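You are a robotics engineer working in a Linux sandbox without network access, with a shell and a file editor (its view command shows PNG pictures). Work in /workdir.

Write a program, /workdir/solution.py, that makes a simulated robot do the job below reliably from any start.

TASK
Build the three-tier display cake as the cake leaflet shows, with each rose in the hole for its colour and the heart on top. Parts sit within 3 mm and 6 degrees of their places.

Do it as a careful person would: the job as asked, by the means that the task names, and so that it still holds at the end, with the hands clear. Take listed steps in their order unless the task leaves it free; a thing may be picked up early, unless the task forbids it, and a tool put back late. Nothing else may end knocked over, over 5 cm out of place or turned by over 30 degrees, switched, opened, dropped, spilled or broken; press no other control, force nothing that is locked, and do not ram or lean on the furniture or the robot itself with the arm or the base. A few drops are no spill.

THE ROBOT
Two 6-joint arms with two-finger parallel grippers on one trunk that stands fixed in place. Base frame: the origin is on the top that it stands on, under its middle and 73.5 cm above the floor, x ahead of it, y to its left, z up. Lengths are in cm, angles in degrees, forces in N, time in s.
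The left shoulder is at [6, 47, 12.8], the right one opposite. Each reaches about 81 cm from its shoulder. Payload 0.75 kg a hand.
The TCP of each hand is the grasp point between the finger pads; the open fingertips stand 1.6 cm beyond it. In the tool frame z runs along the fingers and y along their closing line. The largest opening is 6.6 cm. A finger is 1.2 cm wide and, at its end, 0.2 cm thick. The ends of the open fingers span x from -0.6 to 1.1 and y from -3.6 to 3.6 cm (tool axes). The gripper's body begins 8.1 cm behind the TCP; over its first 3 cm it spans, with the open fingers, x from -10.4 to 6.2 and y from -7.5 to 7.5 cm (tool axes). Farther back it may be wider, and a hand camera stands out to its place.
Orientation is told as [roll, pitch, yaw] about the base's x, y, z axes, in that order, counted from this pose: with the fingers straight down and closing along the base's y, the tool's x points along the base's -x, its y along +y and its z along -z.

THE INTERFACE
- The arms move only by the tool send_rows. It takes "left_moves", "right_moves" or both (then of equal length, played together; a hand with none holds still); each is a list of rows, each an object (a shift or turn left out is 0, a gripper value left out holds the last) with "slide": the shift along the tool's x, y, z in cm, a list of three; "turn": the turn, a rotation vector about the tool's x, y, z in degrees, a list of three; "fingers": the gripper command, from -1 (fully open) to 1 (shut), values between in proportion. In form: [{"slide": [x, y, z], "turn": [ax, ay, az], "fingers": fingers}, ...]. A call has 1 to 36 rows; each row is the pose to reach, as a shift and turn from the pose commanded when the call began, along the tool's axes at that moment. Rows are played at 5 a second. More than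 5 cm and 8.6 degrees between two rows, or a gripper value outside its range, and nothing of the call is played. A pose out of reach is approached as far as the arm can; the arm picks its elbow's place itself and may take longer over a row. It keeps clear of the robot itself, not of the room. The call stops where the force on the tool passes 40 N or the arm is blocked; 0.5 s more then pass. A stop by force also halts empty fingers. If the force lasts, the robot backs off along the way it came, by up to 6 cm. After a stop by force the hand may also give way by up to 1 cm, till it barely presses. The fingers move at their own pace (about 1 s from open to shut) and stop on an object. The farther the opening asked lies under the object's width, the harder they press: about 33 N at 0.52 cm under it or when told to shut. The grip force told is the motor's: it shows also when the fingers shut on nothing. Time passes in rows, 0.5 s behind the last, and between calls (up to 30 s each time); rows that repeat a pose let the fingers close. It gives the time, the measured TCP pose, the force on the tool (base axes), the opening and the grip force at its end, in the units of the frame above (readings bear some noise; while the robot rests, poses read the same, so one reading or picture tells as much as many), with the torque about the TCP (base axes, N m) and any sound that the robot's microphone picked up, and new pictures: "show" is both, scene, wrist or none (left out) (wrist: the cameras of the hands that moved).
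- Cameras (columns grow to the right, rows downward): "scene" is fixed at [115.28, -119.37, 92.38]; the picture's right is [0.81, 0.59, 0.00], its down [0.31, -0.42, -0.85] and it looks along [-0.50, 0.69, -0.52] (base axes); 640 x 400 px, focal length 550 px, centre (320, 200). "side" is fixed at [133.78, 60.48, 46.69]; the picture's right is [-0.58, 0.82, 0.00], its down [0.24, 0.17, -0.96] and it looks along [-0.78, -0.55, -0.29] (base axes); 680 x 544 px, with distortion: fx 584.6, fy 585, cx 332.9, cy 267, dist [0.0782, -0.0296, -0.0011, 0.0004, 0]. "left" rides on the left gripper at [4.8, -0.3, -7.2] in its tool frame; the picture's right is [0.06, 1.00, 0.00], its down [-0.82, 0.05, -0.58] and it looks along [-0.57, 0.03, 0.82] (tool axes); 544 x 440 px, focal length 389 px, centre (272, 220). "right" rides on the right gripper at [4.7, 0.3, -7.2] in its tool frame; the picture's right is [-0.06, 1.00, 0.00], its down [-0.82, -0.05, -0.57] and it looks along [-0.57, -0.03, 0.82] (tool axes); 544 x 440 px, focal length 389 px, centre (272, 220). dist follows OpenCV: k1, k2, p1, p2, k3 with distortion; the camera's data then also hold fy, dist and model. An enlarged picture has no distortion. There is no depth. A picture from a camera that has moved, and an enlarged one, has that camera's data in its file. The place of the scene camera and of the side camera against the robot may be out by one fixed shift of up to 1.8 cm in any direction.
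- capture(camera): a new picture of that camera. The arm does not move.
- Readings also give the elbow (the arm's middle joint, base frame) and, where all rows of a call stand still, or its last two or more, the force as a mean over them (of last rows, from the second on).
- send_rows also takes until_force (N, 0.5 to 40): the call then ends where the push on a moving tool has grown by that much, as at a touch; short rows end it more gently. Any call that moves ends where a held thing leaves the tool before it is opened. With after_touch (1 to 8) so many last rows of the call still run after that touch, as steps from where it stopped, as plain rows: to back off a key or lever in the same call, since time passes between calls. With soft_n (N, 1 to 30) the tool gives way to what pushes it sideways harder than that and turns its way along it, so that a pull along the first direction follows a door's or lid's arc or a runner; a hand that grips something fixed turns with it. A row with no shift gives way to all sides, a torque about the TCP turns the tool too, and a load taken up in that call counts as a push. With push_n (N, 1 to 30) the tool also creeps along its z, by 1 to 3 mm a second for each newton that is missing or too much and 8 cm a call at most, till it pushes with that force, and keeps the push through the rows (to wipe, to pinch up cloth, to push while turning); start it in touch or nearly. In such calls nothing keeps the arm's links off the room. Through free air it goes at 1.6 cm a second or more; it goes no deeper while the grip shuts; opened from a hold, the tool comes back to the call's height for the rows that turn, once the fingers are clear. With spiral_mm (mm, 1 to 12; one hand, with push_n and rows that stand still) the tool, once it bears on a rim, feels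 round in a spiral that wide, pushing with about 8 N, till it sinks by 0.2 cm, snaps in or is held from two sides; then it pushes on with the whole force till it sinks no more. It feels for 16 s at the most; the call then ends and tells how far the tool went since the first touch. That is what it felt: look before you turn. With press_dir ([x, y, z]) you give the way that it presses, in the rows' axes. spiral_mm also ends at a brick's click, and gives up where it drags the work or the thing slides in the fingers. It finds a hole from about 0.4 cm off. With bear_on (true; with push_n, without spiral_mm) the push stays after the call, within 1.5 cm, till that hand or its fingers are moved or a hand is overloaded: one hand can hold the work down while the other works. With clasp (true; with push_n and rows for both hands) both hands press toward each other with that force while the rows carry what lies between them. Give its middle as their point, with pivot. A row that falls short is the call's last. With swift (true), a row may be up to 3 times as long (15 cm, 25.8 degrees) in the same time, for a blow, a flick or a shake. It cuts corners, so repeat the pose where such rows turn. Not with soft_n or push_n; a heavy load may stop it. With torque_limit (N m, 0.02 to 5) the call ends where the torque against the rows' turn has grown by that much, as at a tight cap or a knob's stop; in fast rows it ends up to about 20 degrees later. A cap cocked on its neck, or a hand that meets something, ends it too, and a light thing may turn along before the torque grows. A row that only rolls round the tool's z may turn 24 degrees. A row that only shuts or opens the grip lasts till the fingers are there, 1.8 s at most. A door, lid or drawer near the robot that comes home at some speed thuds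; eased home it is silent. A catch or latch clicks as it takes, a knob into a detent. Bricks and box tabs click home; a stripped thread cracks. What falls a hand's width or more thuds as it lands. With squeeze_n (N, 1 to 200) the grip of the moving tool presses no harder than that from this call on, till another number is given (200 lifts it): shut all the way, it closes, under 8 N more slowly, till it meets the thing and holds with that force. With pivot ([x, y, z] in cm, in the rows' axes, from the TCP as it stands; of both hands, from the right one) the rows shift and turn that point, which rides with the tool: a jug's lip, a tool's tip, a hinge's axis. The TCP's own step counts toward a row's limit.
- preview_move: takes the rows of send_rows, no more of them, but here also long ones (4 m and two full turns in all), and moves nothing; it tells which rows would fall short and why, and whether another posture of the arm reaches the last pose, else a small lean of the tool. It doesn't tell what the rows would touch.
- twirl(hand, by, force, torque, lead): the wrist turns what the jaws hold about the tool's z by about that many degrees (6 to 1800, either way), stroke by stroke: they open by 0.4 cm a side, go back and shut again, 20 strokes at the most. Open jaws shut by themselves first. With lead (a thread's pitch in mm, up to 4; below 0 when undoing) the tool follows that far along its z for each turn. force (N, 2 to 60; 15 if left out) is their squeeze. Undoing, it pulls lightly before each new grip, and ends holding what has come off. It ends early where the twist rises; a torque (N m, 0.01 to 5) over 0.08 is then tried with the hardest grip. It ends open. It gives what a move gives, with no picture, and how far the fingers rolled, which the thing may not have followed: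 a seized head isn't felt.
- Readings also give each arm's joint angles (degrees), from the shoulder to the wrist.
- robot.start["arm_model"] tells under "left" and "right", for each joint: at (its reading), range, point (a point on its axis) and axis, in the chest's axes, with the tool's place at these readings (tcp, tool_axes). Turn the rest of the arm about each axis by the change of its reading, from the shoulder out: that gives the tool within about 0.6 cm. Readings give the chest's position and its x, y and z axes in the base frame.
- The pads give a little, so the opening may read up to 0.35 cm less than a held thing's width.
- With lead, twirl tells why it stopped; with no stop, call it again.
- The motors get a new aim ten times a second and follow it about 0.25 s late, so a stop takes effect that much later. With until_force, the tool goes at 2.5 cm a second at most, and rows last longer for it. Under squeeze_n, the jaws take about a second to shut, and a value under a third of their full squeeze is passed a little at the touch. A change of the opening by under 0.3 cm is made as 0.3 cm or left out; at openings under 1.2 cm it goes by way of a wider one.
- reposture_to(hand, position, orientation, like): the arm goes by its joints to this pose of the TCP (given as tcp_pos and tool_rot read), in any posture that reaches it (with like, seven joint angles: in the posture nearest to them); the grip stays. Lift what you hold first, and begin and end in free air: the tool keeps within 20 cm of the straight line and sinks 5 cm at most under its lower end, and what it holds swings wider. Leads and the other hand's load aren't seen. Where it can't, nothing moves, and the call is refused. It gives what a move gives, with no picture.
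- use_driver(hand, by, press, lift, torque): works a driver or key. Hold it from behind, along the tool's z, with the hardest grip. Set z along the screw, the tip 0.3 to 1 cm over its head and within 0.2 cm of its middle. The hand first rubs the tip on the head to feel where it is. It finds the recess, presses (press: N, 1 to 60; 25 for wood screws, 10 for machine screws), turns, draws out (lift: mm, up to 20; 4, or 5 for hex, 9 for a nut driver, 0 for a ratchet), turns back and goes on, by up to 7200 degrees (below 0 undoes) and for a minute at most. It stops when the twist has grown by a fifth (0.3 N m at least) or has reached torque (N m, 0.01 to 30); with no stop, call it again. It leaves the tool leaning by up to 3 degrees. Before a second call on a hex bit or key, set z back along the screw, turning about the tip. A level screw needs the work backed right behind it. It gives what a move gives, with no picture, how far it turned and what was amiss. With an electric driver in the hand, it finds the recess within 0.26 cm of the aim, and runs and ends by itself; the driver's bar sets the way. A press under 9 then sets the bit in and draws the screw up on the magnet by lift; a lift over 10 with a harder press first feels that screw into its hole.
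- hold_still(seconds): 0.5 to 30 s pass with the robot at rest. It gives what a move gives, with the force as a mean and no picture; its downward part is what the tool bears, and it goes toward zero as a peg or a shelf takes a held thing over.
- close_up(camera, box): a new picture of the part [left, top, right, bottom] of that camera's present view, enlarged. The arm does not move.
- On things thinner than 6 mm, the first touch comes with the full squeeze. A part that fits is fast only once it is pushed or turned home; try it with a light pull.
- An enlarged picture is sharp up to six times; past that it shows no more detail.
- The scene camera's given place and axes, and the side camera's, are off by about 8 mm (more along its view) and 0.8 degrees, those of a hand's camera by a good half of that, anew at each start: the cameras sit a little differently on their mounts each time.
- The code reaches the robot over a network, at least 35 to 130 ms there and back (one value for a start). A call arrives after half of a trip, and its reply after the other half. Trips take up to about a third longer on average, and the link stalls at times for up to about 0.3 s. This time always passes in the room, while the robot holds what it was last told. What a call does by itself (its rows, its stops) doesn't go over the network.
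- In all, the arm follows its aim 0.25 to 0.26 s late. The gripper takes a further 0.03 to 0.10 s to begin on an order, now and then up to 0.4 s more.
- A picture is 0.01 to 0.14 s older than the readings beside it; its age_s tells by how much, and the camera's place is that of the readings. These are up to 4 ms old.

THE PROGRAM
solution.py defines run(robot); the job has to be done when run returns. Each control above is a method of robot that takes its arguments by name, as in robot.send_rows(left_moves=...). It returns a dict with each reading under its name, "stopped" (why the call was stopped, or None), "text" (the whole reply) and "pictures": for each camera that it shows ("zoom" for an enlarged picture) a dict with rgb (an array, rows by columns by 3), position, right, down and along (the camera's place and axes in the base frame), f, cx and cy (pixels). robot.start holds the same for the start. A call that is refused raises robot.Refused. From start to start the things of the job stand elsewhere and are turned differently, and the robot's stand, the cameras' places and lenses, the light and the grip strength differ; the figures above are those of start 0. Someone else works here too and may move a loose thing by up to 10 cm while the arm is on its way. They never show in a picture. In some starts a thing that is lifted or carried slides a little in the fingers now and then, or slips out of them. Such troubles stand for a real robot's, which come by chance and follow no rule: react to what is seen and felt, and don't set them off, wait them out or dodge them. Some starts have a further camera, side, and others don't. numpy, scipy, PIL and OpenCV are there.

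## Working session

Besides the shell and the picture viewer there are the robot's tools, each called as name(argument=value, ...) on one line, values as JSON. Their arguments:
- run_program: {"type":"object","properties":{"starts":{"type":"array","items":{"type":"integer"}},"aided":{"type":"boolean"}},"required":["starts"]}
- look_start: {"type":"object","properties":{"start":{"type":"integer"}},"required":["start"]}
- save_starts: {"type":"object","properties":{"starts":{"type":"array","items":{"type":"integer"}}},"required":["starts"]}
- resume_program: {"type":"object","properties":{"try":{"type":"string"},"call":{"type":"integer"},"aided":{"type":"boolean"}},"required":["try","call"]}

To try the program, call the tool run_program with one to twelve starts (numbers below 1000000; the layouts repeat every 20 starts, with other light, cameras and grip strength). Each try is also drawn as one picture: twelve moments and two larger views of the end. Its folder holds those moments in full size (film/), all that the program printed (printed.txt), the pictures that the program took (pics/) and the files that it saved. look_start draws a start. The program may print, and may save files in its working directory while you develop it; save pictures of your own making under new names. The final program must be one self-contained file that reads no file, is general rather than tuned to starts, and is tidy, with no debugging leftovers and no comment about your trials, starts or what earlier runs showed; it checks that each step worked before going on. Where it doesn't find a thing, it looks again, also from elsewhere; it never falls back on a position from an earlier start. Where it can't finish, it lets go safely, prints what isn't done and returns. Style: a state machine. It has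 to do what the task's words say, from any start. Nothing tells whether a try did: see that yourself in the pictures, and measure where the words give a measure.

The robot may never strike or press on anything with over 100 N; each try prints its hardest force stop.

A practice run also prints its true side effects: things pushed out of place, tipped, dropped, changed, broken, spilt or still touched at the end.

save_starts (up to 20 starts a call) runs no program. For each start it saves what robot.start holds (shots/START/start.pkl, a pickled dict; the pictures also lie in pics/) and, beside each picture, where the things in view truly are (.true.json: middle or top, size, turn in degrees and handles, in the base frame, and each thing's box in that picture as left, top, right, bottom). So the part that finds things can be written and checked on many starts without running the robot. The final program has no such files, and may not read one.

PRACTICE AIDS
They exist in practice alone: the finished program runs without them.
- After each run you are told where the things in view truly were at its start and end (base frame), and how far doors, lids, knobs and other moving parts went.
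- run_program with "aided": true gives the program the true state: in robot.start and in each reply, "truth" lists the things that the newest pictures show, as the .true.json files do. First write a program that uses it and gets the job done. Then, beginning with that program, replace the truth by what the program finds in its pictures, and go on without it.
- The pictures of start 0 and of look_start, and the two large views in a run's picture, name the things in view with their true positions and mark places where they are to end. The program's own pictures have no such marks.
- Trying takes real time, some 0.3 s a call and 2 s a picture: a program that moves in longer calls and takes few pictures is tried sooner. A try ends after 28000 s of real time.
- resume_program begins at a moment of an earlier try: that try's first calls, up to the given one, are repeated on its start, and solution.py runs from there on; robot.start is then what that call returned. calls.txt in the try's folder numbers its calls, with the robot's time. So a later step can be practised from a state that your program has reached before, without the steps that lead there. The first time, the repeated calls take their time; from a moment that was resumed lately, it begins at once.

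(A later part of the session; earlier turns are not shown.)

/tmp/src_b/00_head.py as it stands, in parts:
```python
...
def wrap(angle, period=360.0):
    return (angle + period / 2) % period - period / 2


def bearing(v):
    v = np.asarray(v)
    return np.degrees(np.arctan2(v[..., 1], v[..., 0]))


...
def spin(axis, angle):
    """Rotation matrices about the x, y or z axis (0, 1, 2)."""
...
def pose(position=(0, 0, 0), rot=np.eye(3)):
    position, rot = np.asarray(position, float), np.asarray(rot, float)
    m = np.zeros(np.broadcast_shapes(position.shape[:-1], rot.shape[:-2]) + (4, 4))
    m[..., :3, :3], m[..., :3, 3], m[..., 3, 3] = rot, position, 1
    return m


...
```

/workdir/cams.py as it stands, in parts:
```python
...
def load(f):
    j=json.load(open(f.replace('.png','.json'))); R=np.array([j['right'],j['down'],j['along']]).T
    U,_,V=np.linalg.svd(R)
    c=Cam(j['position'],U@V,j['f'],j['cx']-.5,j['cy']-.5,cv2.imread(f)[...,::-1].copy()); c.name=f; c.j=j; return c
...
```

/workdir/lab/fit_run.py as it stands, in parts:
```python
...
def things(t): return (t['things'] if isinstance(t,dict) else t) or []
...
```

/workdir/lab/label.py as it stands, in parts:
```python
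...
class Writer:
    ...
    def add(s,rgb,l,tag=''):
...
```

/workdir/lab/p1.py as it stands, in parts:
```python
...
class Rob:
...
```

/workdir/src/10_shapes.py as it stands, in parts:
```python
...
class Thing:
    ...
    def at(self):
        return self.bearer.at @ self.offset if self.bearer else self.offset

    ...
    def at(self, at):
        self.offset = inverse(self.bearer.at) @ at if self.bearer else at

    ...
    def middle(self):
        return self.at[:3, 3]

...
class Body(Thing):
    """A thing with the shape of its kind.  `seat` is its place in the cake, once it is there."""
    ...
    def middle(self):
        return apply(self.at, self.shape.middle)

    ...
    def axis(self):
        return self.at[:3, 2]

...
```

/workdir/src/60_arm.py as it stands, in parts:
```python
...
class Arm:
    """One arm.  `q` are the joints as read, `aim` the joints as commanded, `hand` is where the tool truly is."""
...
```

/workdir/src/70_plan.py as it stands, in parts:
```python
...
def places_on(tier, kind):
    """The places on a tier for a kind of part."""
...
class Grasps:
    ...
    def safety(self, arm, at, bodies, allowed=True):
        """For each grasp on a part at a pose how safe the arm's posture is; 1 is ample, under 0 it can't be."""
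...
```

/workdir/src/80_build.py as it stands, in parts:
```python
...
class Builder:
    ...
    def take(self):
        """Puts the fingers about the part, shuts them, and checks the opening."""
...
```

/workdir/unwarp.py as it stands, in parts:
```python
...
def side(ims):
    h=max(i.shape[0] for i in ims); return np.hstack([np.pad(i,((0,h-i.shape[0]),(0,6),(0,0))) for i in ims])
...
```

View /workdir/runs/027_start302/leaf.png

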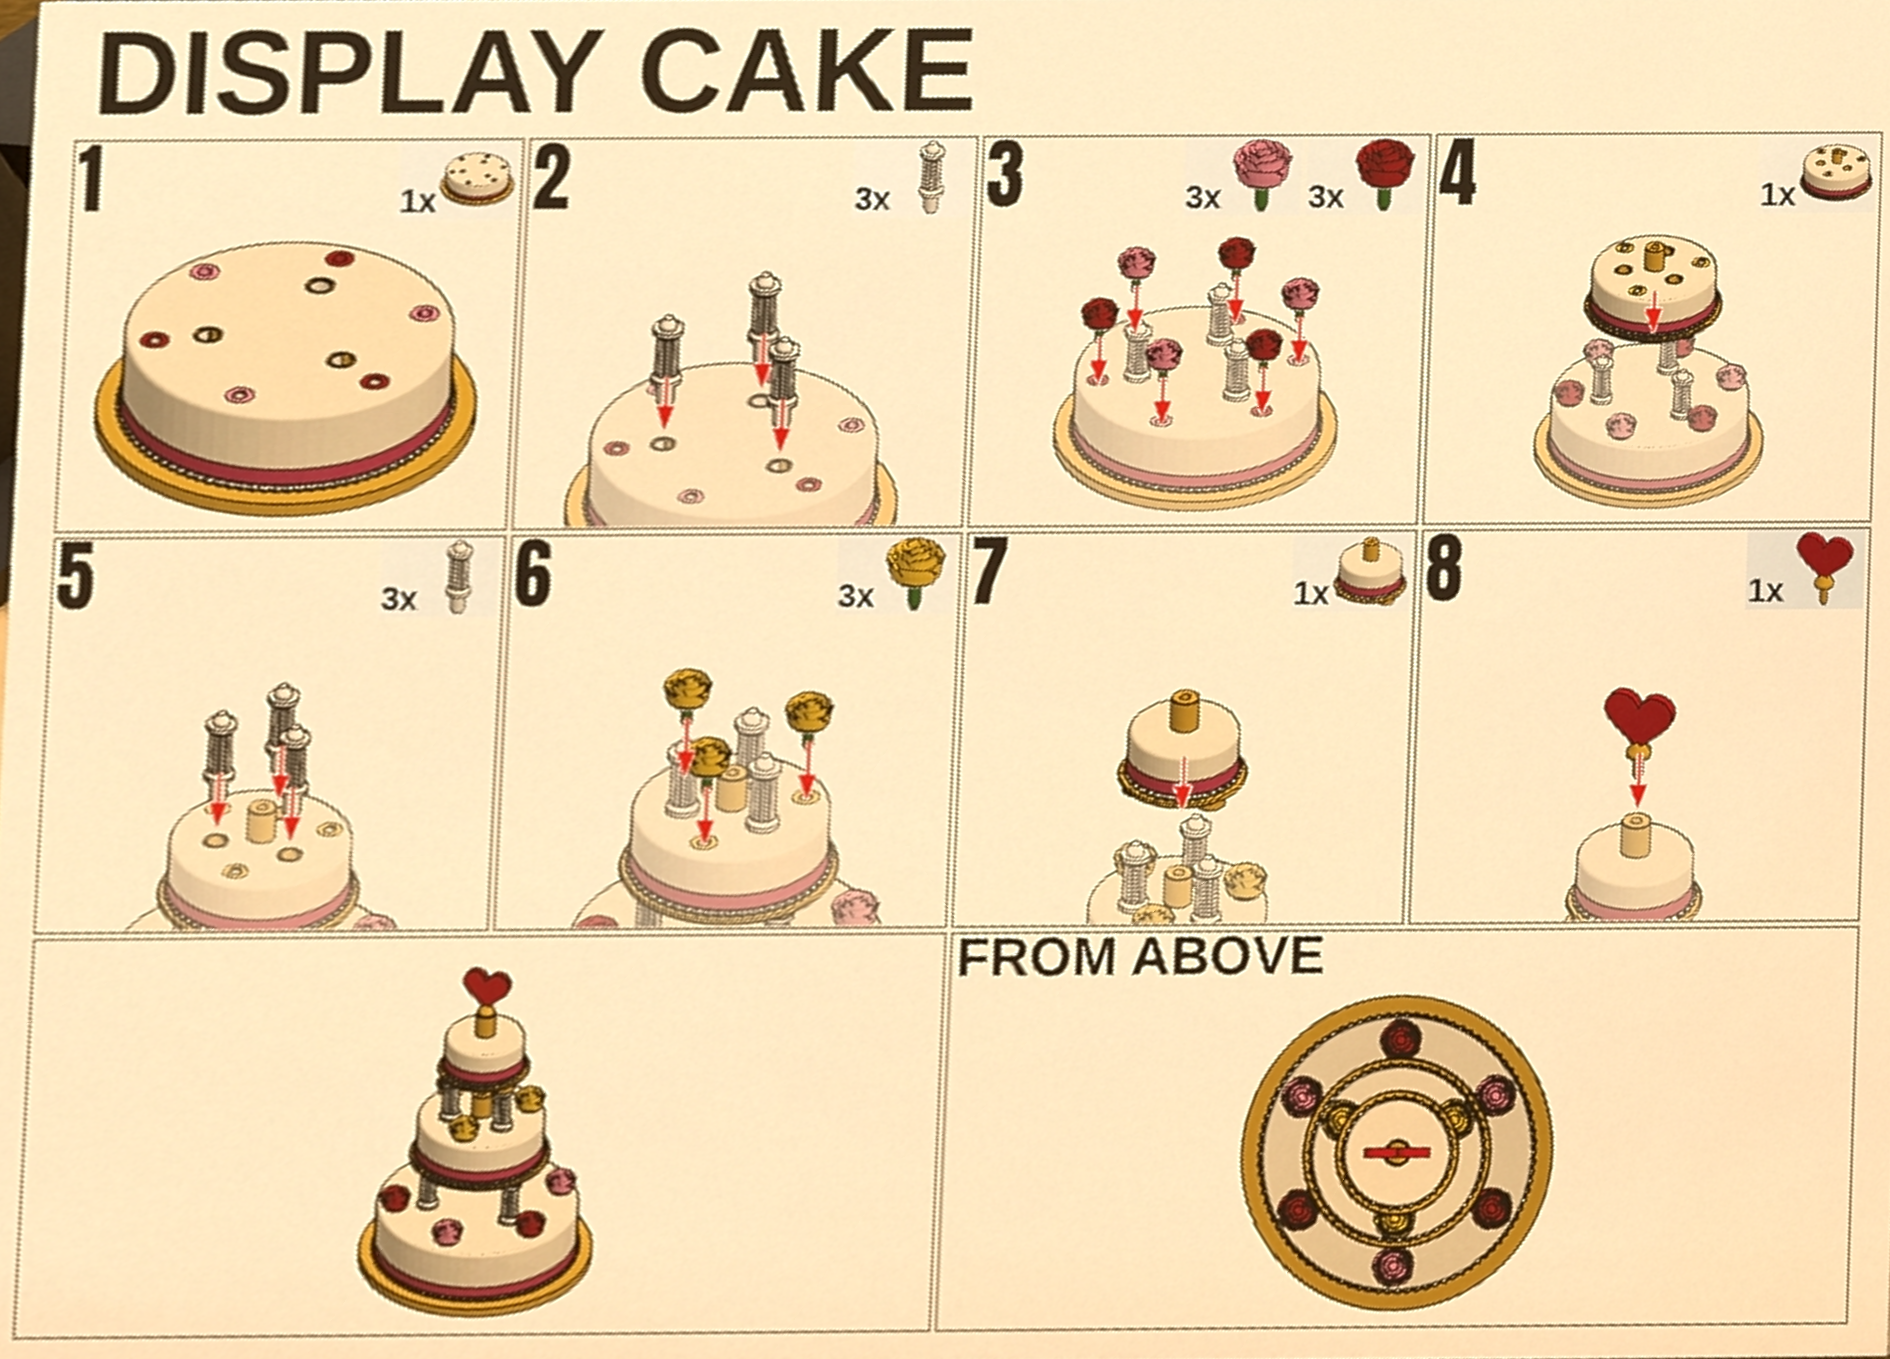

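```bash
cd /workdir; cat lab/p1.py | head -70; cat exp/dev.py
```

```text
from fit_run import *
class Rob:
    def __init__(s,r):
        d=pickle.load(open(f'/workdir/runs/{r}/log.pkl','rb'))[0]; s.start=d
def play(r,verbose=True):
    F=pickle.load(open(f'/workdir/lab/fits/{r}.pkl','rb')); B=[S.Body(k,at) for k,at,t in F['bodies']]; arms=[S.Arm(Rob(r),s) for s in('left','right')]
    for a in arms: a.calibration.take(0*a.calibration.values)
    out=[]; t0=time.time()
    for i,(tier,kinds) in enumerate(S.LEAFLET_STEPS):
        T={b.kind:b for b in B if b.kind=='bottom' or b.kind in S.TIER_TOP and b.seat}
        if tier not in T: break
        places=[p for k in kinds for p in S.places_on(T[tier],k)]; n=0; ahead=True
        while places and n<14:
            parts=[b for b in B if b.kind in kinds and not b.seat]; n+=1
            if not parts: out.append('[missing]'); break
            P=S.Planner(arms,B[0],B+[S.Table]); t=ahead and P.foresee(S.LEAFLET_STEPS[i:],T); ahead=bool(t); t=t or P.choose(parts,places)
            if t is None: out.append('[NONE %s %s]'%([(b.kind,b.middle.round().tolist(),b.axis.round(1).tolist()) for b in parts],[p.middle.round().tolist() for p in places])); break
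            gr,tau=[(g,x) for g in S.GRIPS[t.part.kind] for x in g.tilts][t.grasp[0]]
            out.append('%s%s%s%s%d:%.1f'%('!'*ahead,'' if t.place.final else '*R' if t.place.sunk else '*L',t.part.kind[:3],t.arm.side[0].upper(),tau,t.safety)+('/%d'%gr.lean)*bool(gr.lean))
            t.part.at=t.place.at
            if t.place.final: t.part.seat=t.place; places.remove(t.place)
    print(r[9:],' '.join(out),'t%d'%(time.time()-t0),flush=True)
    return B,arms
if __name__=='__main__':
    for i in sys.argv[1:] or range(20): play(COLLECTED[int(i)])

# ======================= development hook (not part of the final program)
import pickle, time, traceback, glob, os, sys
np.set_printoptions(precision=2,suppress=True,linewidth=220)
LOG=[]; LOOKS=[]; STATES=[]; DEV=dict(n=0,t=0,truth=None)
class Recorder:
    def __init__(s,robot): s.robot=robot; s.start=robot.start; s.Refused=robot.Refused; s.keep('start',{},robot.start)
    def keep(s,name,k,r):
        d={a:b for a,b in r.items() if a not in('pictures','text','arm_model')}
        d['pictures']={c:{a:b for a,b in p.items() if a!='rgb'} for c,p in r.get('pictures',{}).items()}
        d.update(call=name,args=k,n=DEV['n'],cpu=time.process_time(),wall=time.time()); LOG.append(d); DEV['t']=r.get('time_s',DEV['t'])
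        for p in r.get('pictures',{}).values(): p['n']=DEV['n']
        if r.get('pictures') and r.get('truth'): DEV['truth']=r['truth']
        if r.get('stopped'): print('   STOP',DEV['n'],r['stopped'])
        if 'sound' in r: print('   SOUND',DEV['n'],r['sound'])
    def __getattr__(s,name):
        def f(**k):
            DEV['n']+=1; r=getattr(s.robot,name)(**k); s.keep(name,k,r); return r
        return f
_vinit=View.__init__
def vinit(s,picture,*a,**k): _vinit(s,picture,*a,**k); s.n=picture.get('n')
View.__init__=vinit
TK={'bottom tier':'bottom','middle tier':'middle','top tier':'top','pillar':'pillar','red rose':'red','pink rose':'pink','yellow rose':'yellow'}
def snapshot(scene,views,tag):
    for v in views:
        LOOKS.append(dict(n=v.n,tag=tag,at=v.at,f=v.f,centre=v.centre,cam=v.arm.side if v.arm else 'zoom',fit=getattr(v,'fit',None),riders=v.riders,
            clouds=[np.column_stack([c.centres,c.radii]) for c in v.obstacles if c.kind=='arm'],fingers=[(b.kind,b.at) for b in v.obstacles if b.kind!='arm'],
            bodies=[(b.kind,b.at,id(b),'seat' if b.seat else 'held' if b.bearer else '') for b in scene.bodies],missing=scene.missing(),truth=DEV['truth']))
_look=Scene.look
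def look(s,arms,*a,**k):
    b=DEV['b']; p=b.part; at0=p.at if p else None; off0=p.offset if p else None; h0=[x.calibration.links(x.q)[2] for x in arms]
    V=_look(s,arms,*a,**k); snapshot(s,V,DEV['state']); txt='   look %s'%[v.n for v in V]
    for x,v,h in zip(arms,V,h0): g=gap(h,x.hand.at); txt+=' %s fit %.2f hand %.2f/%.1f'%(x.side[0],v.fit,length(g[:3]),length(g[3:]))
    if p in s.bodies and DEV['state'] not in('survey','verify'):
        ag=agreement([o.seek(3) for o in outlines_of(V,[p],s.bodies)]); g=gap(at0,p.at); txt+=' | part a %.2f d%s %.0f'%(ag,g[:3],length(g[3:]))
        if b.target and b.arm.held: txt+=' | to target %s tilt %.1f'%(p.at[:3,3]-b.target.middle,angle_between(p.axis,b.target.at[:3,2]))+(' yaw %.1f'%gap(b.target.at,p.at)[5] if p.kind in SYMMETRY else '')
        elif DEV['state']=='withdraw' and b.place: txt+=' | to place %s tilt %.1f'%(p.at[:3,3]-b.place.middle,angle_between(p.axis,b.place.at[:3,2]))
        if b.arm.held and DEV['state']=='lift': g=gap(inverse(b.transfer.tool),p.offset,PAD); txt+=' | in hand %s w %.2f'%(g,b.arm.opening)
    print(txt); return V
Scene.look=look
_refit=Scene.refit
def refit(s,body,views,*a):
    at=body.at; t=time.process_time(); f0=s.fit_of([body],views)[0]; _refit(s,body,views,*a); g=gap(at,body.at,body.middle)
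    if length(g)>1e-6:
        print('   REFIT',body.kind,'d %.2f %.0f fit %.2f -> %.2f cpu %.1f'%(length(g[:3]),length(g[3:]),f0,s.fit_of([body],views)[0],time.process_time()-t),[v.n for v in views])
        if DEV['state'] in('approach','withdraw') and LOOKS and LOOKS[-1]['n']==views[-1].n: del LOOKS[-len(views):]; snapshot(s,views,DEV['state'])
Scene.refit=refit
if LIMIT.get('noroses'): LEAFLET_STEPS[:]=[s for s in LEAFLET_STEPS if s[1][0] not in ROSES]
MOVES=[]; _follow=Arm.follow
def follow(a,path,pace=1.,in_touch=False):
    q0=a.q.copy(); _follow(a,path,pace,in_touch); g=gap(a.tool_at(path[-1]),a.hand.at)
    MOVES.append(dict(n=DEV['n'],side=a.side,q0=q0,end=np.array(path[-1]),q=a.q.copy(),aim=a.aim.copy(),extra=a.extra_sag.copy(),held=a.held and a.held.kind,state=DEV['state'],off=g))
    if length(g[:3])>.8: print('   MISSED',DEV['n'],g,'q',a.q,'err',a.q-path[-1],'extra',a.extra_sag)
Arm.follow=follow
def dump(b):
    r=b.robot.hold_still(seconds=.5)
    STATES.append(dict(n=DEV['n'],key=(r['time_s'],tuple(r['left_tcp_pos']),tuple(r['right_tcp_pos'])),pics={c:dict(p,rgb=np.zeros(p['rgb'].shape[:2]+(1,),bool)[...,:0]) for c,p in b.robot.start['pictures'].items()},
        arms=[dict(values=a.calibration.values,doubt=a.calibration.doubt,sightings=dict(a.calibration.sightings),attrs={k:getattr(a,k) for k in('mount','aim','aim_known','extra_sag','opening_asked')}) for a in b.arms],
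        camera=(b.scene.camera.at,b.scene.camera.doubt),bodies=[(x.kind,x.at,x.doubt) for x in b.scene.bodies],foreseen=set(b.foreseen)))
    return DEV['n']
def restore(robot):
    r=robot.start; key=(r['time_s'],tuple(r['left_tcp_pos']),tuple(r['right_tcp_pos'])); best=(1e9,None)
    for f in glob.glob('/workdir/runs/*/states.pkl'):
        for s in pickle.load(open(f,'rb')):
            d=abs(s['key'][0]-key[0])*.01+length(np.subtract(s['key'][1],key[1]))+length(np.subtract(s['key'][2],key[2]))
            if d<best[0]: best=d,s,f
    s=best[1]; print('resumed from',best[2],s['n'],round(best[0],2)); robot.start=dict(r,pictures=s['pics']); b=Builder(robot); DEV['n']=0
    for a,d in zip(b.arms,s['arms']):
        a.calibration.take(d['values']); a.calibration.doubt=d['doubt']; a.calibration.sightings=d['sightings']; a.__dict__.update(d['attrs']); a.note(r)
    b.scene.camera.at,b.scene.camera.doubt=s['camera']; b.scene.bodies=[Body(*x) for x in s['bodies']]; b.scene.board=b.scene.bodies[0]; b.foreseen=s['foreseen']
    return b
def save():
    for name,x in(('log',LOG),('looks',LOOKS),('states',STATES),('moves',MOVES)): pickle.dump(x,open(name+'.pkl','wb'))
class Enough(BaseException): pass
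def wrap_state(name):
    f=getattr(Builder,name)
    @functools.wraps(f)
    def g(b):
        DEV['state']=name; extra=''
        if time.time()-LOG[0]['wall']>LIMIT['wall']: print('WALL LIMIT'); raise Enough
        if name=='choose' and not any(a.held for a in b.arms) and not b.scene.lost_at:
            extra=' RESUME %d'%dump(b)
            if sum(bool(x.seat) for x in b.scene.bodies)>=LIMIT['seated'] or b.visits['approach']>=LIMIT['transfers']: raise Enough
        if name=='approach':
            T=b.part.at@b.transfer.tool; extra=' %s %s axis %s tool z %s y %s -> %s safety %.2f w %.1f'%(b.part.kind,b.part.middle,b.part.axis,T[:3,2],T[:3,1],b.place.middle,b.transfer.safety,b.transfer.width)
        print('[%d t%d cpu%d] %s%s'%(DEV['n'],DEV['t'],time.process_time(),name,extra),flush=True); return f(b)
    setattr(Builder,name,g)
for name,f in list(Builder.__dict__.items()):
    if name in STATE_NAMES: wrap_state(name)
def run(robot):
    robot=Recorder(robot); out=sys.stdout; sys.stdout=open('trace.txt','w',buffering=1)
    try:
        if robot.start['time_s']>1: b=DEV['b']=restore(robot); b.run(b.choose)
        else: b=DEV['b']=Builder(robot); b.run(b.prepare)
    except Enough:
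        if 'after' in globals():
            try: after(b)
            except BaseException: traceback.print_exc(file=sys.stdout)
    except Exception: traceback.print_exc(file=sys.stdout); traceback.print_exc(file=out)
    save(); sys.stdout.close(); sys.stdout=out
    import resource
    print('seated',sum(bool(x.seat) for x in b.scene.bodies),'visits',{k:b.visits[k] for k in('survey','approach','recover')},'calls',DEV['n'],'cpu',round(time.process_time()),'MB',resource.getrusage(0).ru_maxrss//1024)
```

```bash
cd /workdir; cat src/50_reach.py src/40_search.py
```

```text
# ---------------------------------------------------------------------------------------------- reach and clearance

SHOULDERS = {"left": np.array([6.0, 47.0, 12.8]), "right": np.array([6.0, -47.0, 12.8])}
UPPER_ARM, FOREARM, WRIST_TO_TCP, ELBOW_BEND = 30.594, 30.0, 20.0, 11.31
JOINT_LOW, JOINT_HIGH = np.array([-130, -90, 24, -170, 7, -170]), np.array([130, 69.5, 165, 170, 123, 170])
JOINT_RESERVE = np.array([5, 4, 10, 8, 6, 8])
FINGERS_DOWN = np.diag([-1.0, 1.0, -1.0])
CAMERA_IN_TOOL, CAMERA_LOOKS = np.array([4.75, 0, -7.2]), unit([-0.57, 0, 0.82])
FULL_OPENING = 6.6


def links(shoulder, q):
    """The elbow, the wrist and the tool's pose for joint angles."""
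    q = np.moveaxis(np.asarray(q, float), -1, 0)
    waist = spin(2, q[0])
    forearm = waist @ spin(1, q[1] + q[2])
    rot = forearm @ spin(2, q[3]) @ spin(1, q[4]) @ spin(2, q[5])
    elbow = shoulder + UPPER_ARM * (waist @ spin(1, q[1] + ELBOW_BEND))[..., 2]
    wrist = elbow + FOREARM * forearm[..., 2]
    return elbow, wrist, pose(wrist + WRIST_TO_TCP * rot[..., 2], rot)


def joints_for(shoulder, tool, least_bend=0.1):
    """The joint angles for tool poses.  A wrist that lies too far out is drawn in till the elbow has the least bend."""
    w = tool[..., :3, 3] - WRIST_TO_TCP * tool[..., :3, 2] - shoulder
    far = np.clip(length(w), 1, length(UPPER_ARM * heading(0) + FOREARM * heading(least_bend)))
    bend = np.degrees(np.arccos((far ** 2 - UPPER_ARM ** 2 - FOREARM ** 2) / (2 * UPPER_ARM * FOREARM)))
    lean = np.degrees(np.arctan2(length(w[..., :2]), w[..., 2])
                      - np.arccos((far ** 2 + UPPER_ARM ** 2 - FOREARM ** 2) / (2 * UPPER_ARM * far)))
    m = np.swapaxes(spin(2, bearing(w)) @ spin(1, lean + bend), -1, -2) @ tool[..., :3, :3]
    return np.stack([bearing(w), lean - ELBOW_BEND, bend + ELBOW_BEND, bearing(m[..., 2]), angle_between(m[..., 2], UP),
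                     bearing(m[..., 2, :] * [-1, 1, 1])], -1)


def spare_travel(q):
    """How far the joints are from their limits, in units of the reserve that a plan should keep."""
    return (np.minimum(q - JOINT_LOW, JOINT_HIGH - q) / JOINT_RESERVE).min(-1)


def tool_rot(azimuth, tilt, roll=0.0):
    """The fingers lean from straight down toward an azimuth; with no roll the camera is under the hand."""
    return spin(2, azimuth) @ spin(1, -np.asarray(tilt)) @ FINGERS_DOWN @ spin(2, roll)


def finger_balls(opening):
    """Balls (x, y, z, radius in the tool's axes) that cover the two fingers."""
    balls = []
    for back in (0, 0.5, 1.1, 1.8, 2.7, 3.7, 4.8, 6.0):
        xs = np.linspace(0.05 - 0.36 * back, 0.95 + 0.2 * back, 3)
        ys = (0.05,) if back == 0 else (0.05 + 0.1 * back, 0.12 + 0.44 * back)
        balls += [(x, side * (opening / 2 + y), 1.55 - back, 0.05) for x in xs for y in ys for side in (1, -1)]
    return np.array(balls)


def carriage_balls(opening):
    """Balls that cover the two carriages on which the fingers slide."""
    return np.array([(x, side * (opening / 2 + y), z, 1.2) for x, z in ((1.9, -5.3), (-1.3, -5.6), (1.5, -7.4))
                     for y in (1.6, 3.0) for side in (1, -1)])


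def palm_balls(opening):
    """Balls that cover the hand without its fingers."""
    balls = list(carriage_balls(opening))
    balls += [(x, y, -9.7, 1.9) for x in (-0.7, 1.0) for y in np.linspace(-6, 6, 7)]
    balls += [(5.2, 0, -8.0, 1.3), (4.0, 0, -10.0, 1.2), (-5.0, 0, -13.0, 2.2)]
    balls += [(x, y, z, 1.4) for x, z in ((-9.3, -11.0), (-7.9, -10.0), (-6.6, -9.1), (-7.4, -12.5)) for y in (-1.1, 1.1)]
    return np.array(balls + [(0, 0, z, 3.8) for z in (-13.5, -16.5, -20)])


@functools.cache
def body_balls(kind):
    """Balls that cover a part, in its own axes."""
    shape = SHAPES[kind]
    balls = []
    for x, y, z0, z1, r in shape.drums:
        if r < 1.5:
            inset = min(r, (z1 - z0) / 2)
            balls += [(x, y, z, r) for z in np.linspace(z0 + inset, z1 - inset, int((z1 - z0) / r) + 1)]
        else:
            balls += [(*(r * out[:2]), z, 0.1) for out in heading(np.arange(0, 360, 15)) for z in (z0, z1)]
    if shape.blocks:
        balls += [(*corner, 0.05) for corner in shape.edges[::3, 0]]
    return np.array(balls)


def moved_balls(at, balls):
    points = apply(at, balls[:, :3])
    return np.concatenate([points, np.broadcast_to(balls[:, 3:], points.shape[:-1] + (1,))], -1)


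class Table:
    """The table top with the arms' bases on it, as something to keep clear of."""

    kind, middle, radius = "table", np.zeros(3), np.inf

    @staticmethod
    def distance(points, within=np.inf):
        out = np.hypot(points[..., 0] - SHOULDERS["left"][0], np.abs(points[..., 1]) - SHOULDERS["left"][1])
        return np.minimum(points[..., 2], np.maximum(out - 11, points[..., 2] - 18))


def clearance(balls, bodies, enough=3.0):
    """For each set of balls the least gap to the bodies, up to `enough`."""
    points, radii = balls[..., :3], balls[..., 3]
    least = np.full(len(balls), float(enough))
    middles = (points.max(-2) + points.min(-2)) / 2
    spans = (length(points - middles[:, None]) + radii).max(-1)
    for body in bodies:
        near = (length(middles - body.middle) - spans - body.radius < least) & (least > -0.8)
        if near.any():
            gaps = body.distance(points[near], enough + radii[near]) - radii[near]
            least[near] = np.minimum(least[near], gaps.min(-1))
    return least


def finger_clearance(tools, opening, bodies, enough):
    """The fingers' gap at tool poses.  They may come closer to the table and the board, which a touch doesn't move."""
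    balls = moved_balls(tools, finger_balls(opening))
    firm = [body for body in bodies if body.kind in ("table", "board")]
    return np.minimum(clearance(balls, firm, enough) + 0.15, clearance(balls, [b for b in bodies if b not in firm], enough))

# ---------------------------------------------------------------------------------------------- finding things

def evenly_round(count):
    """Directions spread evenly over the sphere."""
    z = 1 - (2 * np.arange(count) + 1) / count
    return heading(137.5 * np.arange(count)) * np.sqrt(1 - z * z)[:, None] + z[:, None] * UP


SIGHT_LINES = evenly_round(120)
INNER_PROBES, OUTER_PROBES = 30, 14
SEARCH_AREA = np.array([(12, -65, 0.2), (82, 65, 32)])


@functools.cache
def probes_of(kind):
    """For each line of sight some points on the shape with their labels, then some points just beside it."""
    shape, random, size = SHAPES[kind], np.random.default_rng(0), 56
    across = np.linspace(-1.25, 1.25, size) * shape.radius
    grid = np.stack([*np.meshgrid(across, across), np.zeros((size, size))], -1).reshape(-1, 3)
    points, labels = [], []
    for sight in SIGHT_LINES:
        eye, plane = shape.middle + 60 * sight, shape.middle + grid @ turn_onto(UP, sight).T
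        rays = unit(plane - eye)
        far, label = shape.cast(eye, rays)
        hits = np.flatnonzero(label >= 0)
        odds = np.bincount(label[hits])[label[hits]] ** -0.6
        inner = random.choice(hits, INNER_PROBES, replace=False, p=odds / odds.sum())
        beside = cv2.distanceTransform((label < 0).reshape(size, size).astype(np.uint8), cv2.DIST_L2, 3).ravel()
        outer = random.choice(np.flatnonzero((beside > 1.5) & (beside < 4)), OUTER_PROBES, replace=False)
        points.append(np.vstack([eye + rays[inner] * far[inner, None], plane[outer]]))
        labels.append(label[inner])
    return np.array(points, np.float32), np.array(labels)


class Evidence:
    """What a view shows beyond the bodies that are known."""

    def __init__(self, view, bodies):
        self.view, self.shape = view, view.chances.shape[:2]
        self.rays = view.rays(np.indices(self.shape)[::-1].reshape(2, -1).T * 2 + 0.5)
        self.far, self.loose = np.full(len(self.rays), np.inf), view.chances.reshape(-1, LABEL_COUNT).copy()
        for body in view.screens() + list(bodies):
            self.explain(body)

    def explain(self, body):
        if self.view.may_show(body):
            far = body.cast(self.view.eye, self.rays)[0]
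            self.far = np.minimum(self.far, far)
            covered = cv2.dilate(np.isfinite(far).reshape(self.shape).astype(np.uint8), np.ones((5, 5)))
            self.loose[np.ix_(np.flatnonzero(covered), body.labels)] = 0

    def choose(self, kind):
        """Prepares what each pixel says for and against a thing of this kind."""
        labels = np.arange(LABEL_COUNT)
        own = np.isin(labels, SHAPES[kind].labels)
        self.support = self.loose @ own.astype(np.float32)
        self.sign = self.loose @ (own & (labels != STEM)).astype(np.float32)  # all roses have the same stem
        chances = self.view.chances.reshape(-1, LABEL_COUNT)
        self.against = chances @ (~own & ((labels < PILLAR) | (labels == LEAFLET))).astype(np.float32)
        self.against += 0.3 * chances @ (~own & (labels >= PILLAR) & (labels < FINGER)).astype(np.float32)

    def cells(self, points):
        """The cells that show points, and whether the points can be seen there."""
        column, row = np.moveaxis((self.view.project(points) + 0.5) // 2, -1, 0)
        inside = (column >= 0) & (column < self.shape[1]) & (row >= 0) & (row < self.shape[0])
        cells = np.where(inside, row * self.shape[1] + column, 0).astype(int)
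        return cells, inside & (length(points - self.view.eye) < self.far[cells] + 0.3)

    def votes(self, points):
        cells, seen = self.cells(points)
        return seen * (self.sign[cells] - 0.7 * self.against[cells])

    def scores(self, kind, poses):
        """How well a thing at each of the poses fits the view (up to 1), and the share of it that is in sight."""
        points, labels = probes_of(kind)
        sight = ((apply(inverse(poses), self.view.eye) - SHAPES[kind].middle) @ SIGHT_LINES.T).argmax(1)
        cells, seen = self.cells(apply(poses, points[sight]))
        inner, outer, n = cells[:, :INNER_PROBES], cells[:, INNER_PROBES:], INNER_PROBES
        fit = (self.support[inner] + self.loose[inner, labels[sight]]) / 2 - self.against[inner]
        telling = np.minimum(self.support[inner] + self.against[inner], 1)
        excess = (seen[:, n:] * self.support[outer]).mean(1)
        return (seen[:, :n] * fit).mean(1) - 0.5 * excess, (seen[:, :n] * telling).mean(1)


class Search:
    """Looks through views for things that the known bodies don't explain.  `hints` are spots worth a closer look."""

    def __init__(self, views, bodies):
        self.views, self.bodies, self.hints = views, list(bodies), []
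        self.evidence = [Evidence(view, bodies) for view in views]
        self.random = np.random.default_rng(len(bodies))

    def scores(self, kind, poses):
        return np.sum([evidence.scores(kind, poses) for evidence in self.evidence], 0)

    def seeds(self, kind, area):
        """A few points on which the views agree that they belong to such a thing."""
        points = [np.zeros((0, 3))]
        for evidence in self.evidence:
            cells = np.flatnonzero(evidence.sign > 0.6)
            rays = evidence.rays[self.random.choice(cells, min(len(cells), 150), replace=False)]
            along = evidence.view.eye + rays[:, None] * np.arange(5, 220, 0.5)[:, None]
            points.append(along[((along > area[0]) & (along < area[1])).all(2)])
        points = np.vstack(points)
        votes = sum(evidence.votes(points) for evidence in self.evidence) - 0.01 * points[:, 2]
        for _ in range(4):
            if len(points) and votes.max() > 0.5:
                seed = points[votes.argmax()]
                votes[length(points - seed) < 0.7 * SHAPES[kind].radius] = 0
                yield seed

    def best_pose(self, kind, seed):
        """The pose through a point that fits best, by a random search that narrows."""
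        random, shape, count = self.random, SHAPES[kind], 900
        tilts = np.choose(random.integers(4, size=count), [0, 90, *np.degrees(np.arccos(random.uniform(-1, 1, (2, count))))])
        tilts = tilts if kind in SMALL_PARTS else np.abs(random.normal(0, 7, count))
        rot = spin(2, random.uniform(0, 360, count)) @ spin(1, tilts) @ spin(2, random.uniform(0, 360, count))
        anchors = random.choice(probes_of(kind)[0][:, :INNER_PROBES].reshape(-1, 3), count)
        poses = pose(seed, rot) @ pose(-anchors)
        for size in (1, 0.8, 0.6, 0.45, 0.3, 0.2, 0.12, 0):
            score = self.scores(kind, poses)[0] - np.maximum(-0.2 - apply(poses, shape.corners[::5])[..., 2].min(1), 0)
            best = poses[np.argsort(-score)[:20]]
            steps = random.normal(0, size * np.r_[[0.13 * shape.radius] * 3, [14 if kind in SMALL_PARTS else 4] * 2, 20], (240, 6))
            moves = pose(shape.middle + steps[:, :3], turn(steps[:, 3:])) @ pose(-shape.middle)
            poses = np.vstack([best, np.tile(best, (12, 1, 1)) @ moves])
        return poses[0]

    def refine(self, kind, at):
        """The body near a pose, fitted to the edges.  A tier is tried at several turns."""
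        trials = []
        for angle in (0,) if kind in SMALL_PARTS else range(0, 120, 20):
            body = Body(kind, at @ pose(rot=spin(2, angle)), spread(1.5, 25))
            outlines = adjust(self.views, [body], [body], (14, 9, 6, 4), self.bodies)
            trials.append((agreement(outlines), len(trials), body))
        return max(trials)[2]

    def likely_poses(self, kind, area):
        """The two likeliest poses of a further thing of a kind."""
        for evidence in self.evidence:
            evidence.choose(kind)
        poses = [self.best_pose(kind, seed) for seed in self.seeds(kind, area)]
        return sorted(poses, key=lambda at: -self.scores(kind, at[None])[0, 0])[:2]

    def find(self, kind):
        """The likeliest further thing of a kind, or None."""
        for at in self.likely_poses(kind, SEARCH_AREA):
            body = self.refine(kind, at)
            score, sight = self.scores(kind, np.array([at, body.at])).mean(1)
            if score > max(0.9, 0.35 * sight):
                self.bodies.append(body)
                for evidence in self.evidence:
                    evidence.explain(body)
                return body
            if score > 0.4 and all(length(hint - body.middle) > 6 for hint in self.hints):
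                self.hints.append(body.middle)
        return None
```

```bash
cd /workdir/lab; head -12 fit_run.py; cat > h1.py <<'E'
from p1 import *
import glob
def state(r,idx):
    st=pickle.load(open(f'/workdir/runs/{r}/states.pkl','rb')); s=st[idx]
    arms=[S.Arm(Rob(r),x) for x in('left','right')]
    for a,d in zip(arms,s['arms']): a.calibration.take(d['values'])
    return arms,[S.Body(*x) for x in s['bodies']],len(st)
if __name__=='__main__':
  seen=set()
  for r in sorted((os.path.basename(x) for x in glob.glob('/workdir/runs/02[345]_*')),key=lambda r:int(r[9:])%20):
    L=int(r[9:])%20
    if L in seen: continue
    seen.add(L)
    arms,B0,n=state(r,0); arms,B,n=state(r,-1)
    g=lambda B,k:([b for b in B if b.kind==k] or [None])[0]
    yaw=lambda b:S.wrap(S.bearing(b.at[:3,0]),120) if b else np.nan
    top=g(B,'top'); top.at=S.pose(top.at[:3,3],S.spin(2,yaw(top)))
    place=S.places_on(top,'heart')[0]; G=S.grasps_of('heart'); bodies=[b for b in B if b.kind!='heart']+[S.Table]
    txt=''
    for a in arms:
        T=G.safety(a,place.at,bodies)
        txt+=' '+a.side[0]+str([round(float(np.where(G.allowed,np.maximum(np.roll(T,s,1),np.roll(T,s+18,1)),-1).max()),1) for s in(0,6,12)])
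    h=g(B0,'heart')
    print(L,'bottom',g(B0,'bottom').at[:2,3].round(),'%.0f'%yaw(g(B0,'bottom')),'mid %.0f'%yaw(g(B0,'middle')),'top %.0f'%yaw(g(B0,'top')),'heart',h and h.middle.round(),h and h.axis.round(1),txt,flush=True)
E
python3 h1.py
```

```text
"""fits cameras and bodies of collected runs -> lab/fits/RUN.pkl"""
from label import *
import time
FM=pickle.load(open('/workdir/lab/fing.pkl','rb'))[1]
def things(t): return (t['things'] if isinstance(t,dict) else t) or []
def arm_mask(v):
    for side in('left','right'):
        if side!=v.cam: v.obstacles.append(S.Cloud(arm_balls(v.reading,side,.3)))
def fit_cam(v,B,at,doubt,extra=()):
    best=None
    for n in range(2+len(extra)):
        v.at,v.doubt=at,doubt
0 bottom [48. -1.] -21 mid -0 top -3 heart [66. 20.  3.] [-0. -0.  1.]  l[2.0, 2.0, 2.0] r[2.0, 2.0, 2.0]
1 bottom [46. -0.] 0 mid -0 top 56 heart [53. 38.  2.] [ 0.9  0.3 -0.2]  l[2.0, 2.0, 2.0] r[2.0, 2.0, 2.0]
2 bottom [54.  2.] 6 mid -0 top 57 heart [62. 19.  2.] [ 0.7 -0.7 -0.1]  l[2.0, 2.0, 2.0] r[1.9, 2.0, 2.0]
3 bottom [58. -3.] -0 mid 0 top -59 heart [56. 13.  2.] [ 0.9 -0.4 -0.1]  l[1.8, 2.0, 2.0] r[2.0, 2.0, 2.0]
4 bottom [44. -1.] -0 mid 0 top -14 heart [66.  2.  3.] [0. 0. 1.]  l[2.0, 2.0, 2.0] r[2.0, 2.0, 2.0]
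5 bottom [44. -2.] -0 mid 1 top -48 heart [58. 33.  2.] [ 0.9  0.3 -0.1]  l[2.0, 2.0, 2.0] r[2.0, 2.0, 2.0]
6 bottom [45. -2.] -0 mid 0 top -4 heart [42. 30.  2.] [ 1.   0.1 -0.1]  l[2.0, 2.0, 2.0] r[2.0, 2.0, 2.0]
7 bottom [45. -2.] -0 mid 0 top 56 heart [60. 31.  2.] [ 1.   0.1 -0.1]  l[2.0, 2.0, 2.0] r[2.0, 2.0, 2.0]
8 bottom [48. -3.] -58 mid 0 top 57 heart [54. 15.  2.] [-0.4  0.9 -0.1]  l[2.0, 2.0, 2.0] r[2.0, 2.0, 2.0]
9 bottom [44.  3.] -0 mid -43 top -3 heart [61. 36.  2.] [-0.7 -0.7 -0.1]  l[2.0, 2.0, 2.0] r[2.0, 2.0, 2.0]
10 bottom [52. -1.] 13 mid 0 top 9 heart [67. 26.  2.] [-0.9  0.4  0. ]  l[2.0, 2.0, 2.0] r[2.0, 2.0, 2.0]
11 bottom [44. -1.] -0 mid 5 top 5 heart [63. 34.  2.] [-0.8 -0.5 -0.1]  l[2.0, 2.0, 2.0] r[2.0, 2.0, 2.0]
12 bottom [42.  1.] -0 mid 2 top -47 heart [52. 26.  2.] [-0.2  0.9  0.3]  l[2.0, 2.0, 2.0] r[2.0, 2.0, 2.0]
13 bottom [44. -4.] 0 mid -9 top -36 heart [63. 26.  2.] [ 0.2 -1.  -0.1]  l[2.0, 2.0, 2.0] r[2.0, 2.0, 2.0]
14 bottom [47.  1.] -0 mid -0 top 52 heart [60. 16.  2.] [-0.3 -0.9 -0.1]  l[2.0, 2.0, 2.0] r[2.0, 2.0, 2.0]
15 bottom [55. -4.] -20 mid 0 top -46 heart [63. 23.  2.] [ 1.   0.2 -0.1]  l[2.0, 2.0, 2.0] r[2.0, 2.0, 2.0]
16 bottom [49.  1.] -0 mid 0 top -20 heart [67. 35.  2.] [ 0.7 -0.7 -0.1]  l[2.0, 2.0, 2.0] r[2.0, 2.0, 2.0]
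17 bottom [48.  3.] -0 mid 0 top 55 heart [51. 33.  2.] [-0.5  0.9 -0.1]  l[2.0, 2.0, 2.0] r[2.0, 2.0, 2.0]
18 bottom [44. -3.] 0 mid -12 top 52 heart [60.  8.  2.] [-1.  -0.  -0.1]  l[2.0, 2.0, 2.0] r[2.0, 2.0, 2.0]
19 bottom [44. -1.] 0 mid 0 top -14 heart [63.  6.  2.] [-0.8 -0.5 -0.1]  l[2.0, 2.0, 2.0] r[2.0, 2.0, 2.0]
```

```bash
cd /workdir/lab; cat > h2.py <<'E'
from h1 import *
seen=set()
for r in sorted((os.path.basename(x) for x in glob.glob('/workdir/runs/02[345]_*')),key=lambda r:int(r[9:])%20):
    L=pickle.load(open(f'/workdir/runs/{r}/looks.pkl','rb'))
    tr=[l['truth'] for l in L if l['truth']][0]
    T={t['name']:t for t in things(tr)}
    out=[]
    for l in L:
        for k,at,i,st in l['bodies']:
            if k=='top' and st=='held' and l['cam']=='zoom' and l['tag'] in('lift','watch'): out.append('%s %.0f'%(l['tag'],S.wrap(S.bearing(at[:3,0]),120)))
    print(r,[ (n[:3],round(T[n].get('turn',T[n].get('turned',T[n].get('turn_deg',0))))) for n in('bottom tier','middle tier') if n in T],out)
print(T['bottom tier'])
E
python3 h2.py
```

```text
025_start240 [('bot', 0), ('mid', 0)] ['lift -3', 'watch -21']
023_start221 [('bot', 0), ('mid', 0)] ['lift -6', 'watch 1']
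024_start242 [('bot', 0), ('mid', 0)] ['lift 2', 'watch 8']
023_start222 [('bot', 0), ('mid', 0)] ['lift 4', 'watch 9']
025_start263 [('bot', 0), ('mid', 0)] ['lift -49', 'watch -34', 'watch -1', 'lift 2', 'watch -2']
024_start243 [('bot', 0), ('mid', 0)] ['lift 34', 'watch 2']
023_start223 [('bot', 0), ('mid', 0)] ['lift 39', 'watch -2']
025_start244 [('bot', 0), ('mid', 0)] ['lift -35', 'watch -2']
023_start225 [('bot', 0), ('mid', 0)] ['lift -38', 'lift -49', 'watch 13', 'watch 30', 'lift 29', 'watch 0']
023_start226 [('bot', 0), ('mid', 0)] ['lift 49', 'watch 2']
023_start227 [('bot', 0), ('mid', 0)] ['lift 27', 'watch 10']
023_start228 [('bot', 0), ('mid', 0)] ['lift 59', 'watch 60']
025_start249 [('bot', 0), ('mid', 0)] ['lift -2', 'watch 2']
024_start230 [('bot', 0), ('mid', 0)] ['lift 18', 'watch 12']
024_start231 [('bot', 0), ('mid', 0)] ['lift 2', 'watch -2']
024_start232 [('bot', 0), ('mid', 0)] ['lift -41', 'watch 0']
024_start233 [('bot', 0), ('mid', 0)] ['lift -37', 'watch 1']
024_start234 [('bot', 0), ('mid', 0)] ['lift 51', 'watch -1']
024_start235 [('bot', 0), ('mid', 0)] ['lift 56', 'watch -21']
025_start256 [('bot', 0), ('mid', 0)] ['lift 7', 'watch -5']
025_start257 [('bot', 0), ('mid', 0)] ['lift 51', 'watch 2']
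025_start258 [('bot', 0), ('mid', 0)] ['lift -1', 'watch -0']
023_start239 [('bot', 0), ('mid', 0)] ['lift -24', 'watch -0']
025_start259 [('bot', 0), ('mid', 0)] ['lift -19', 'watch -3']
{'name': 'bottom tier', 'centre': [42.5, -2.5, 4.1], 'size': [21.2, 21.2, 5.8], 'yaw': 90.0, 'tilt': 0, 'foot_top_z': [1.2, 7.0]}
```

```bash
cd /workdir/lab; sed -i "s/T\[n\].get('turn',T\[n\].get('turned',T\[n\].get('turn_deg',0)))/T[n]['yaw']/" h2.py; python3 h2.py | cut -c1-50 | paste - - 
```

```text
025_start240 [('bot', 69), ('mid', 90)] ['lift -3'	023_start221 [('bot', 90), ('mid', 90)] ['lift -6'
024_start242 [('bot', 96), ('mid', 90)] ['lift 2',	023_start222 [('bot', 96), ('mid', 90)] ['lift 4',
025_start263 [('bot', 90), ('mid', 90)] ['lift -49	024_start243 [('bot', 90), ('mid', 90)] ['lift 34'
023_start223 [('bot', 90), ('mid', 90)] ['lift 39'	025_start244 [('bot', 90), ('mid', 90)] ['lift -35
023_start225 [('bot', 90), ('mid', 91)] ['lift -38	023_start226 [('bot', 90), ('mid', 90)] ['lift 49'
023_start227 [('bot', 90), ('mid', 90)] ['lift 27'	023_start228 [('bot', 32), ('mid', 90)] ['lift 59'
025_start249 [('bot', 90), ('mid', 47)] ['lift -2'	024_start230 [('bot', -17), ('mid', 90)] ['lift 18
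024_start231 [('bot', 90), ('mid', 95)] ['lift 2',	024_start232 [('bot', 90), ('mid', 92)] ['lift -41
024_start233 [('bot', 90), ('mid', 80)] ['lift -37	024_start234 [('bot', 90), ('mid', 90)] ['lift 51'
024_start235 [('bot', -50), ('mid', 90)] ['lift 56	025_start256 [('bot', 90), ('mid', 90)] ['lift 7',
025_start257 [('bot', 90), ('mid', 90)] ['lift 51'	025_start258 [('bot', 90), ('mid', -162)] ['lift -
023_start239 [('bot', 90), ('mid', 90)] ['lift -24	025_start259 [('bot', 90), ('mid', 90)] ['lift -19
{'name': 'bottom tier', 'centre': [42.5, -2.5, 4.1	
```

```bash
cd /workdir/lab; cat > h3.py <<'E'
from h1 import *
seen=set()
for r in sorted((os.path.basename(x) for x in glob.glob('/workdir/runs/02[345]_*')),key=lambda r:int(r[9:])%20):
    L=int(r[9:])%20
    g=lambda B,k:([b for b in B if b.kind==k] or [None])[0]
    arms,B,n=state(r,-1)
    for i in range(n):
        arms,B,n=state(r,i)
        if g(B,'top') and g(B,'top').at[2,3]>15 and g(B,'heart'): break
    yaw=lambda b:S.wrap(S.bearing(b.at[:3,0]),60) if b else np.nan
    top=g(B,'top'); top.at=S.pose(top.at[:3,3],S.spin(2,yaw(top)))
    place=S.places_on(top,'heart')[0]; G=S.grasps_of('heart'); bodies=[b for b in B if b.kind!='heart']+[S.Table]
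    h=g(B,'heart'); txt=''
    for a in arms:
        T=G.safety(a,place.at,bodies); P=G.safety(a,h.at,bodies,G.allowed)
        txt+=' '+a.side[0]+str([round(float(np.minimum(P,np.maximum(np.roll(T,s,1),np.roll(T,s+18,1))).max()),1) for s in(0,6,12)])
    print(r,'heart',h and h.middle.round(),h and h.axis.round(1),txt,flush=True)
E
python3 h3.py
```

```text
025_start240 heart [66. 20.  3.] [-0.  0.  1.]  l[2.0, 1.7, 1.5] r[-1.0, -1.0, -1.0]
023_start221 heart [53. 38.  2.] [ 0.8  0.4 -0.3]  l[0.9, 0.9, 0.8] r[-1.0, -1.0, -1.0]
024_start242 heart [62. 19.  2.] [ 0.7 -0.8 -0.1]  l[1.2, 0.5, 0.5] r[-1.0, -1.0, -1.0]
023_start222 heart [47. 34.  2.] [-0.9  0.5 -0.1]  l[1.3, 1.3, 0.7] r[-1.0, -1.0, -1.0]
025_start263 heart [56. 14.  2.] [ 0.9 -0.4 -0.1]  l[0.8, 1.2, -0.0] r[-1.0, -1.0, -1.0]
024_start243 heart [56. 17.  2.] [ 0.9 -0.4 -0.1]  l[0.5, 1.1, 0.5] r[-1.0, -1.0, -1.0]
023_start223 heart [48. 35.  2.] [-0.5 -0.9 -0.1]  l[0.8, 1.4, -0.1] r[-1.0, -1.0, -1.0]
025_start244 heart [66.  2.  3.] [-0.   0.1  1. ]  l[1.0, 1.6, 0.5] r[-0.3, -0.3, -1.0]
023_start225 heart [58. 33.  2.] [ 1.   0.3 -0.1]  l[1.7, 1.7, 2.0] r[-1.0, -1.0, -1.0]
023_start226 heart [42. 30.  2.] [ 1.   0.1 -0.1]  l[1.4, 1.4, 1.5] r[-1.0, -1.0, -1.0]
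023_start227 heart [28. 29.  0.] [ 0.5 -0.9 -0. ]  l[0.5, 0.9, 0.6] r[-0.2, -0.2, -0.4]
023_start228 heart [54. 15.  2.] [-0.4  0.9 -0.1]  l[0.9, 1.4, -0.4] r[-0.2, -0.2, -0.2]
025_start249 heart [61. 36.  2.] [-0.7 -0.7 -0.1]  l[1.3, 1.3, 1.3] r[-1.0, -1.0, -1.0]
024_start230 heart [68. 26.  1.] [-0.9  0.4  0. ]  l[0.4, 0.5, 0.5] r[-1.0, -1.0, -1.0]
024_start231 heart [63. 34.  2.] [-0.8 -0.5 -0.1]  l[1.1, 1.1, 1.1] r[-1.0, -1.0, -1.0]
024_start232 heart [52. 26.  2.] [-0.2  0.9  0.2]  l[0.9, 0.7, 0.7] r[-1.0, -1.0, -1.0]
024_start233 heart [63. 27.  2.] [ 0.2 -1.  -0.1]  l[0.0, 0.4, 0.5] r[-1.0, -1.0, -1.0]
024_start234 heart [60. 16.  2.] [-0.3 -0.9 -0.1]  l[0.5, 0.7, 0.8] r[-1.0, -1.0, -1.0]
024_start235 heart [63. 23.  2.] [ 1.   0.2 -0.1]  l[1.1, 1.1, -1.0] r[-1.0, -1.0, -1.0]
025_start256 heart [67. 35.  2.] [ 0.6 -0.8 -0.1]  l[0.0, 0.8, 1.1] r[-1.0, -1.0, -1.0]
025_start257 heart [51. 33.  2.] [-0.5  0.9 -0.1]  l[1.4, 1.4, 1.1] r[-1.0, -1.0, -1.0]
025_start258 heart [51. 24.  4.] [-0. -0.  1.]  l[1.9, 2.0, 1.6] r[-1.0, -1.0, -1.0]
023_start239 heart [52. 32.  4.] [-0.  0.  1.]  l[2.0, 2.0, 2.0] r[-1.0, -1.0, -1.0]
025_start259 heart [51. 31.  4.] [ 0. -0.  1.]  l[2.0, 2.0, 2.0] r[-1.0, -1.0, -1.0]
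```

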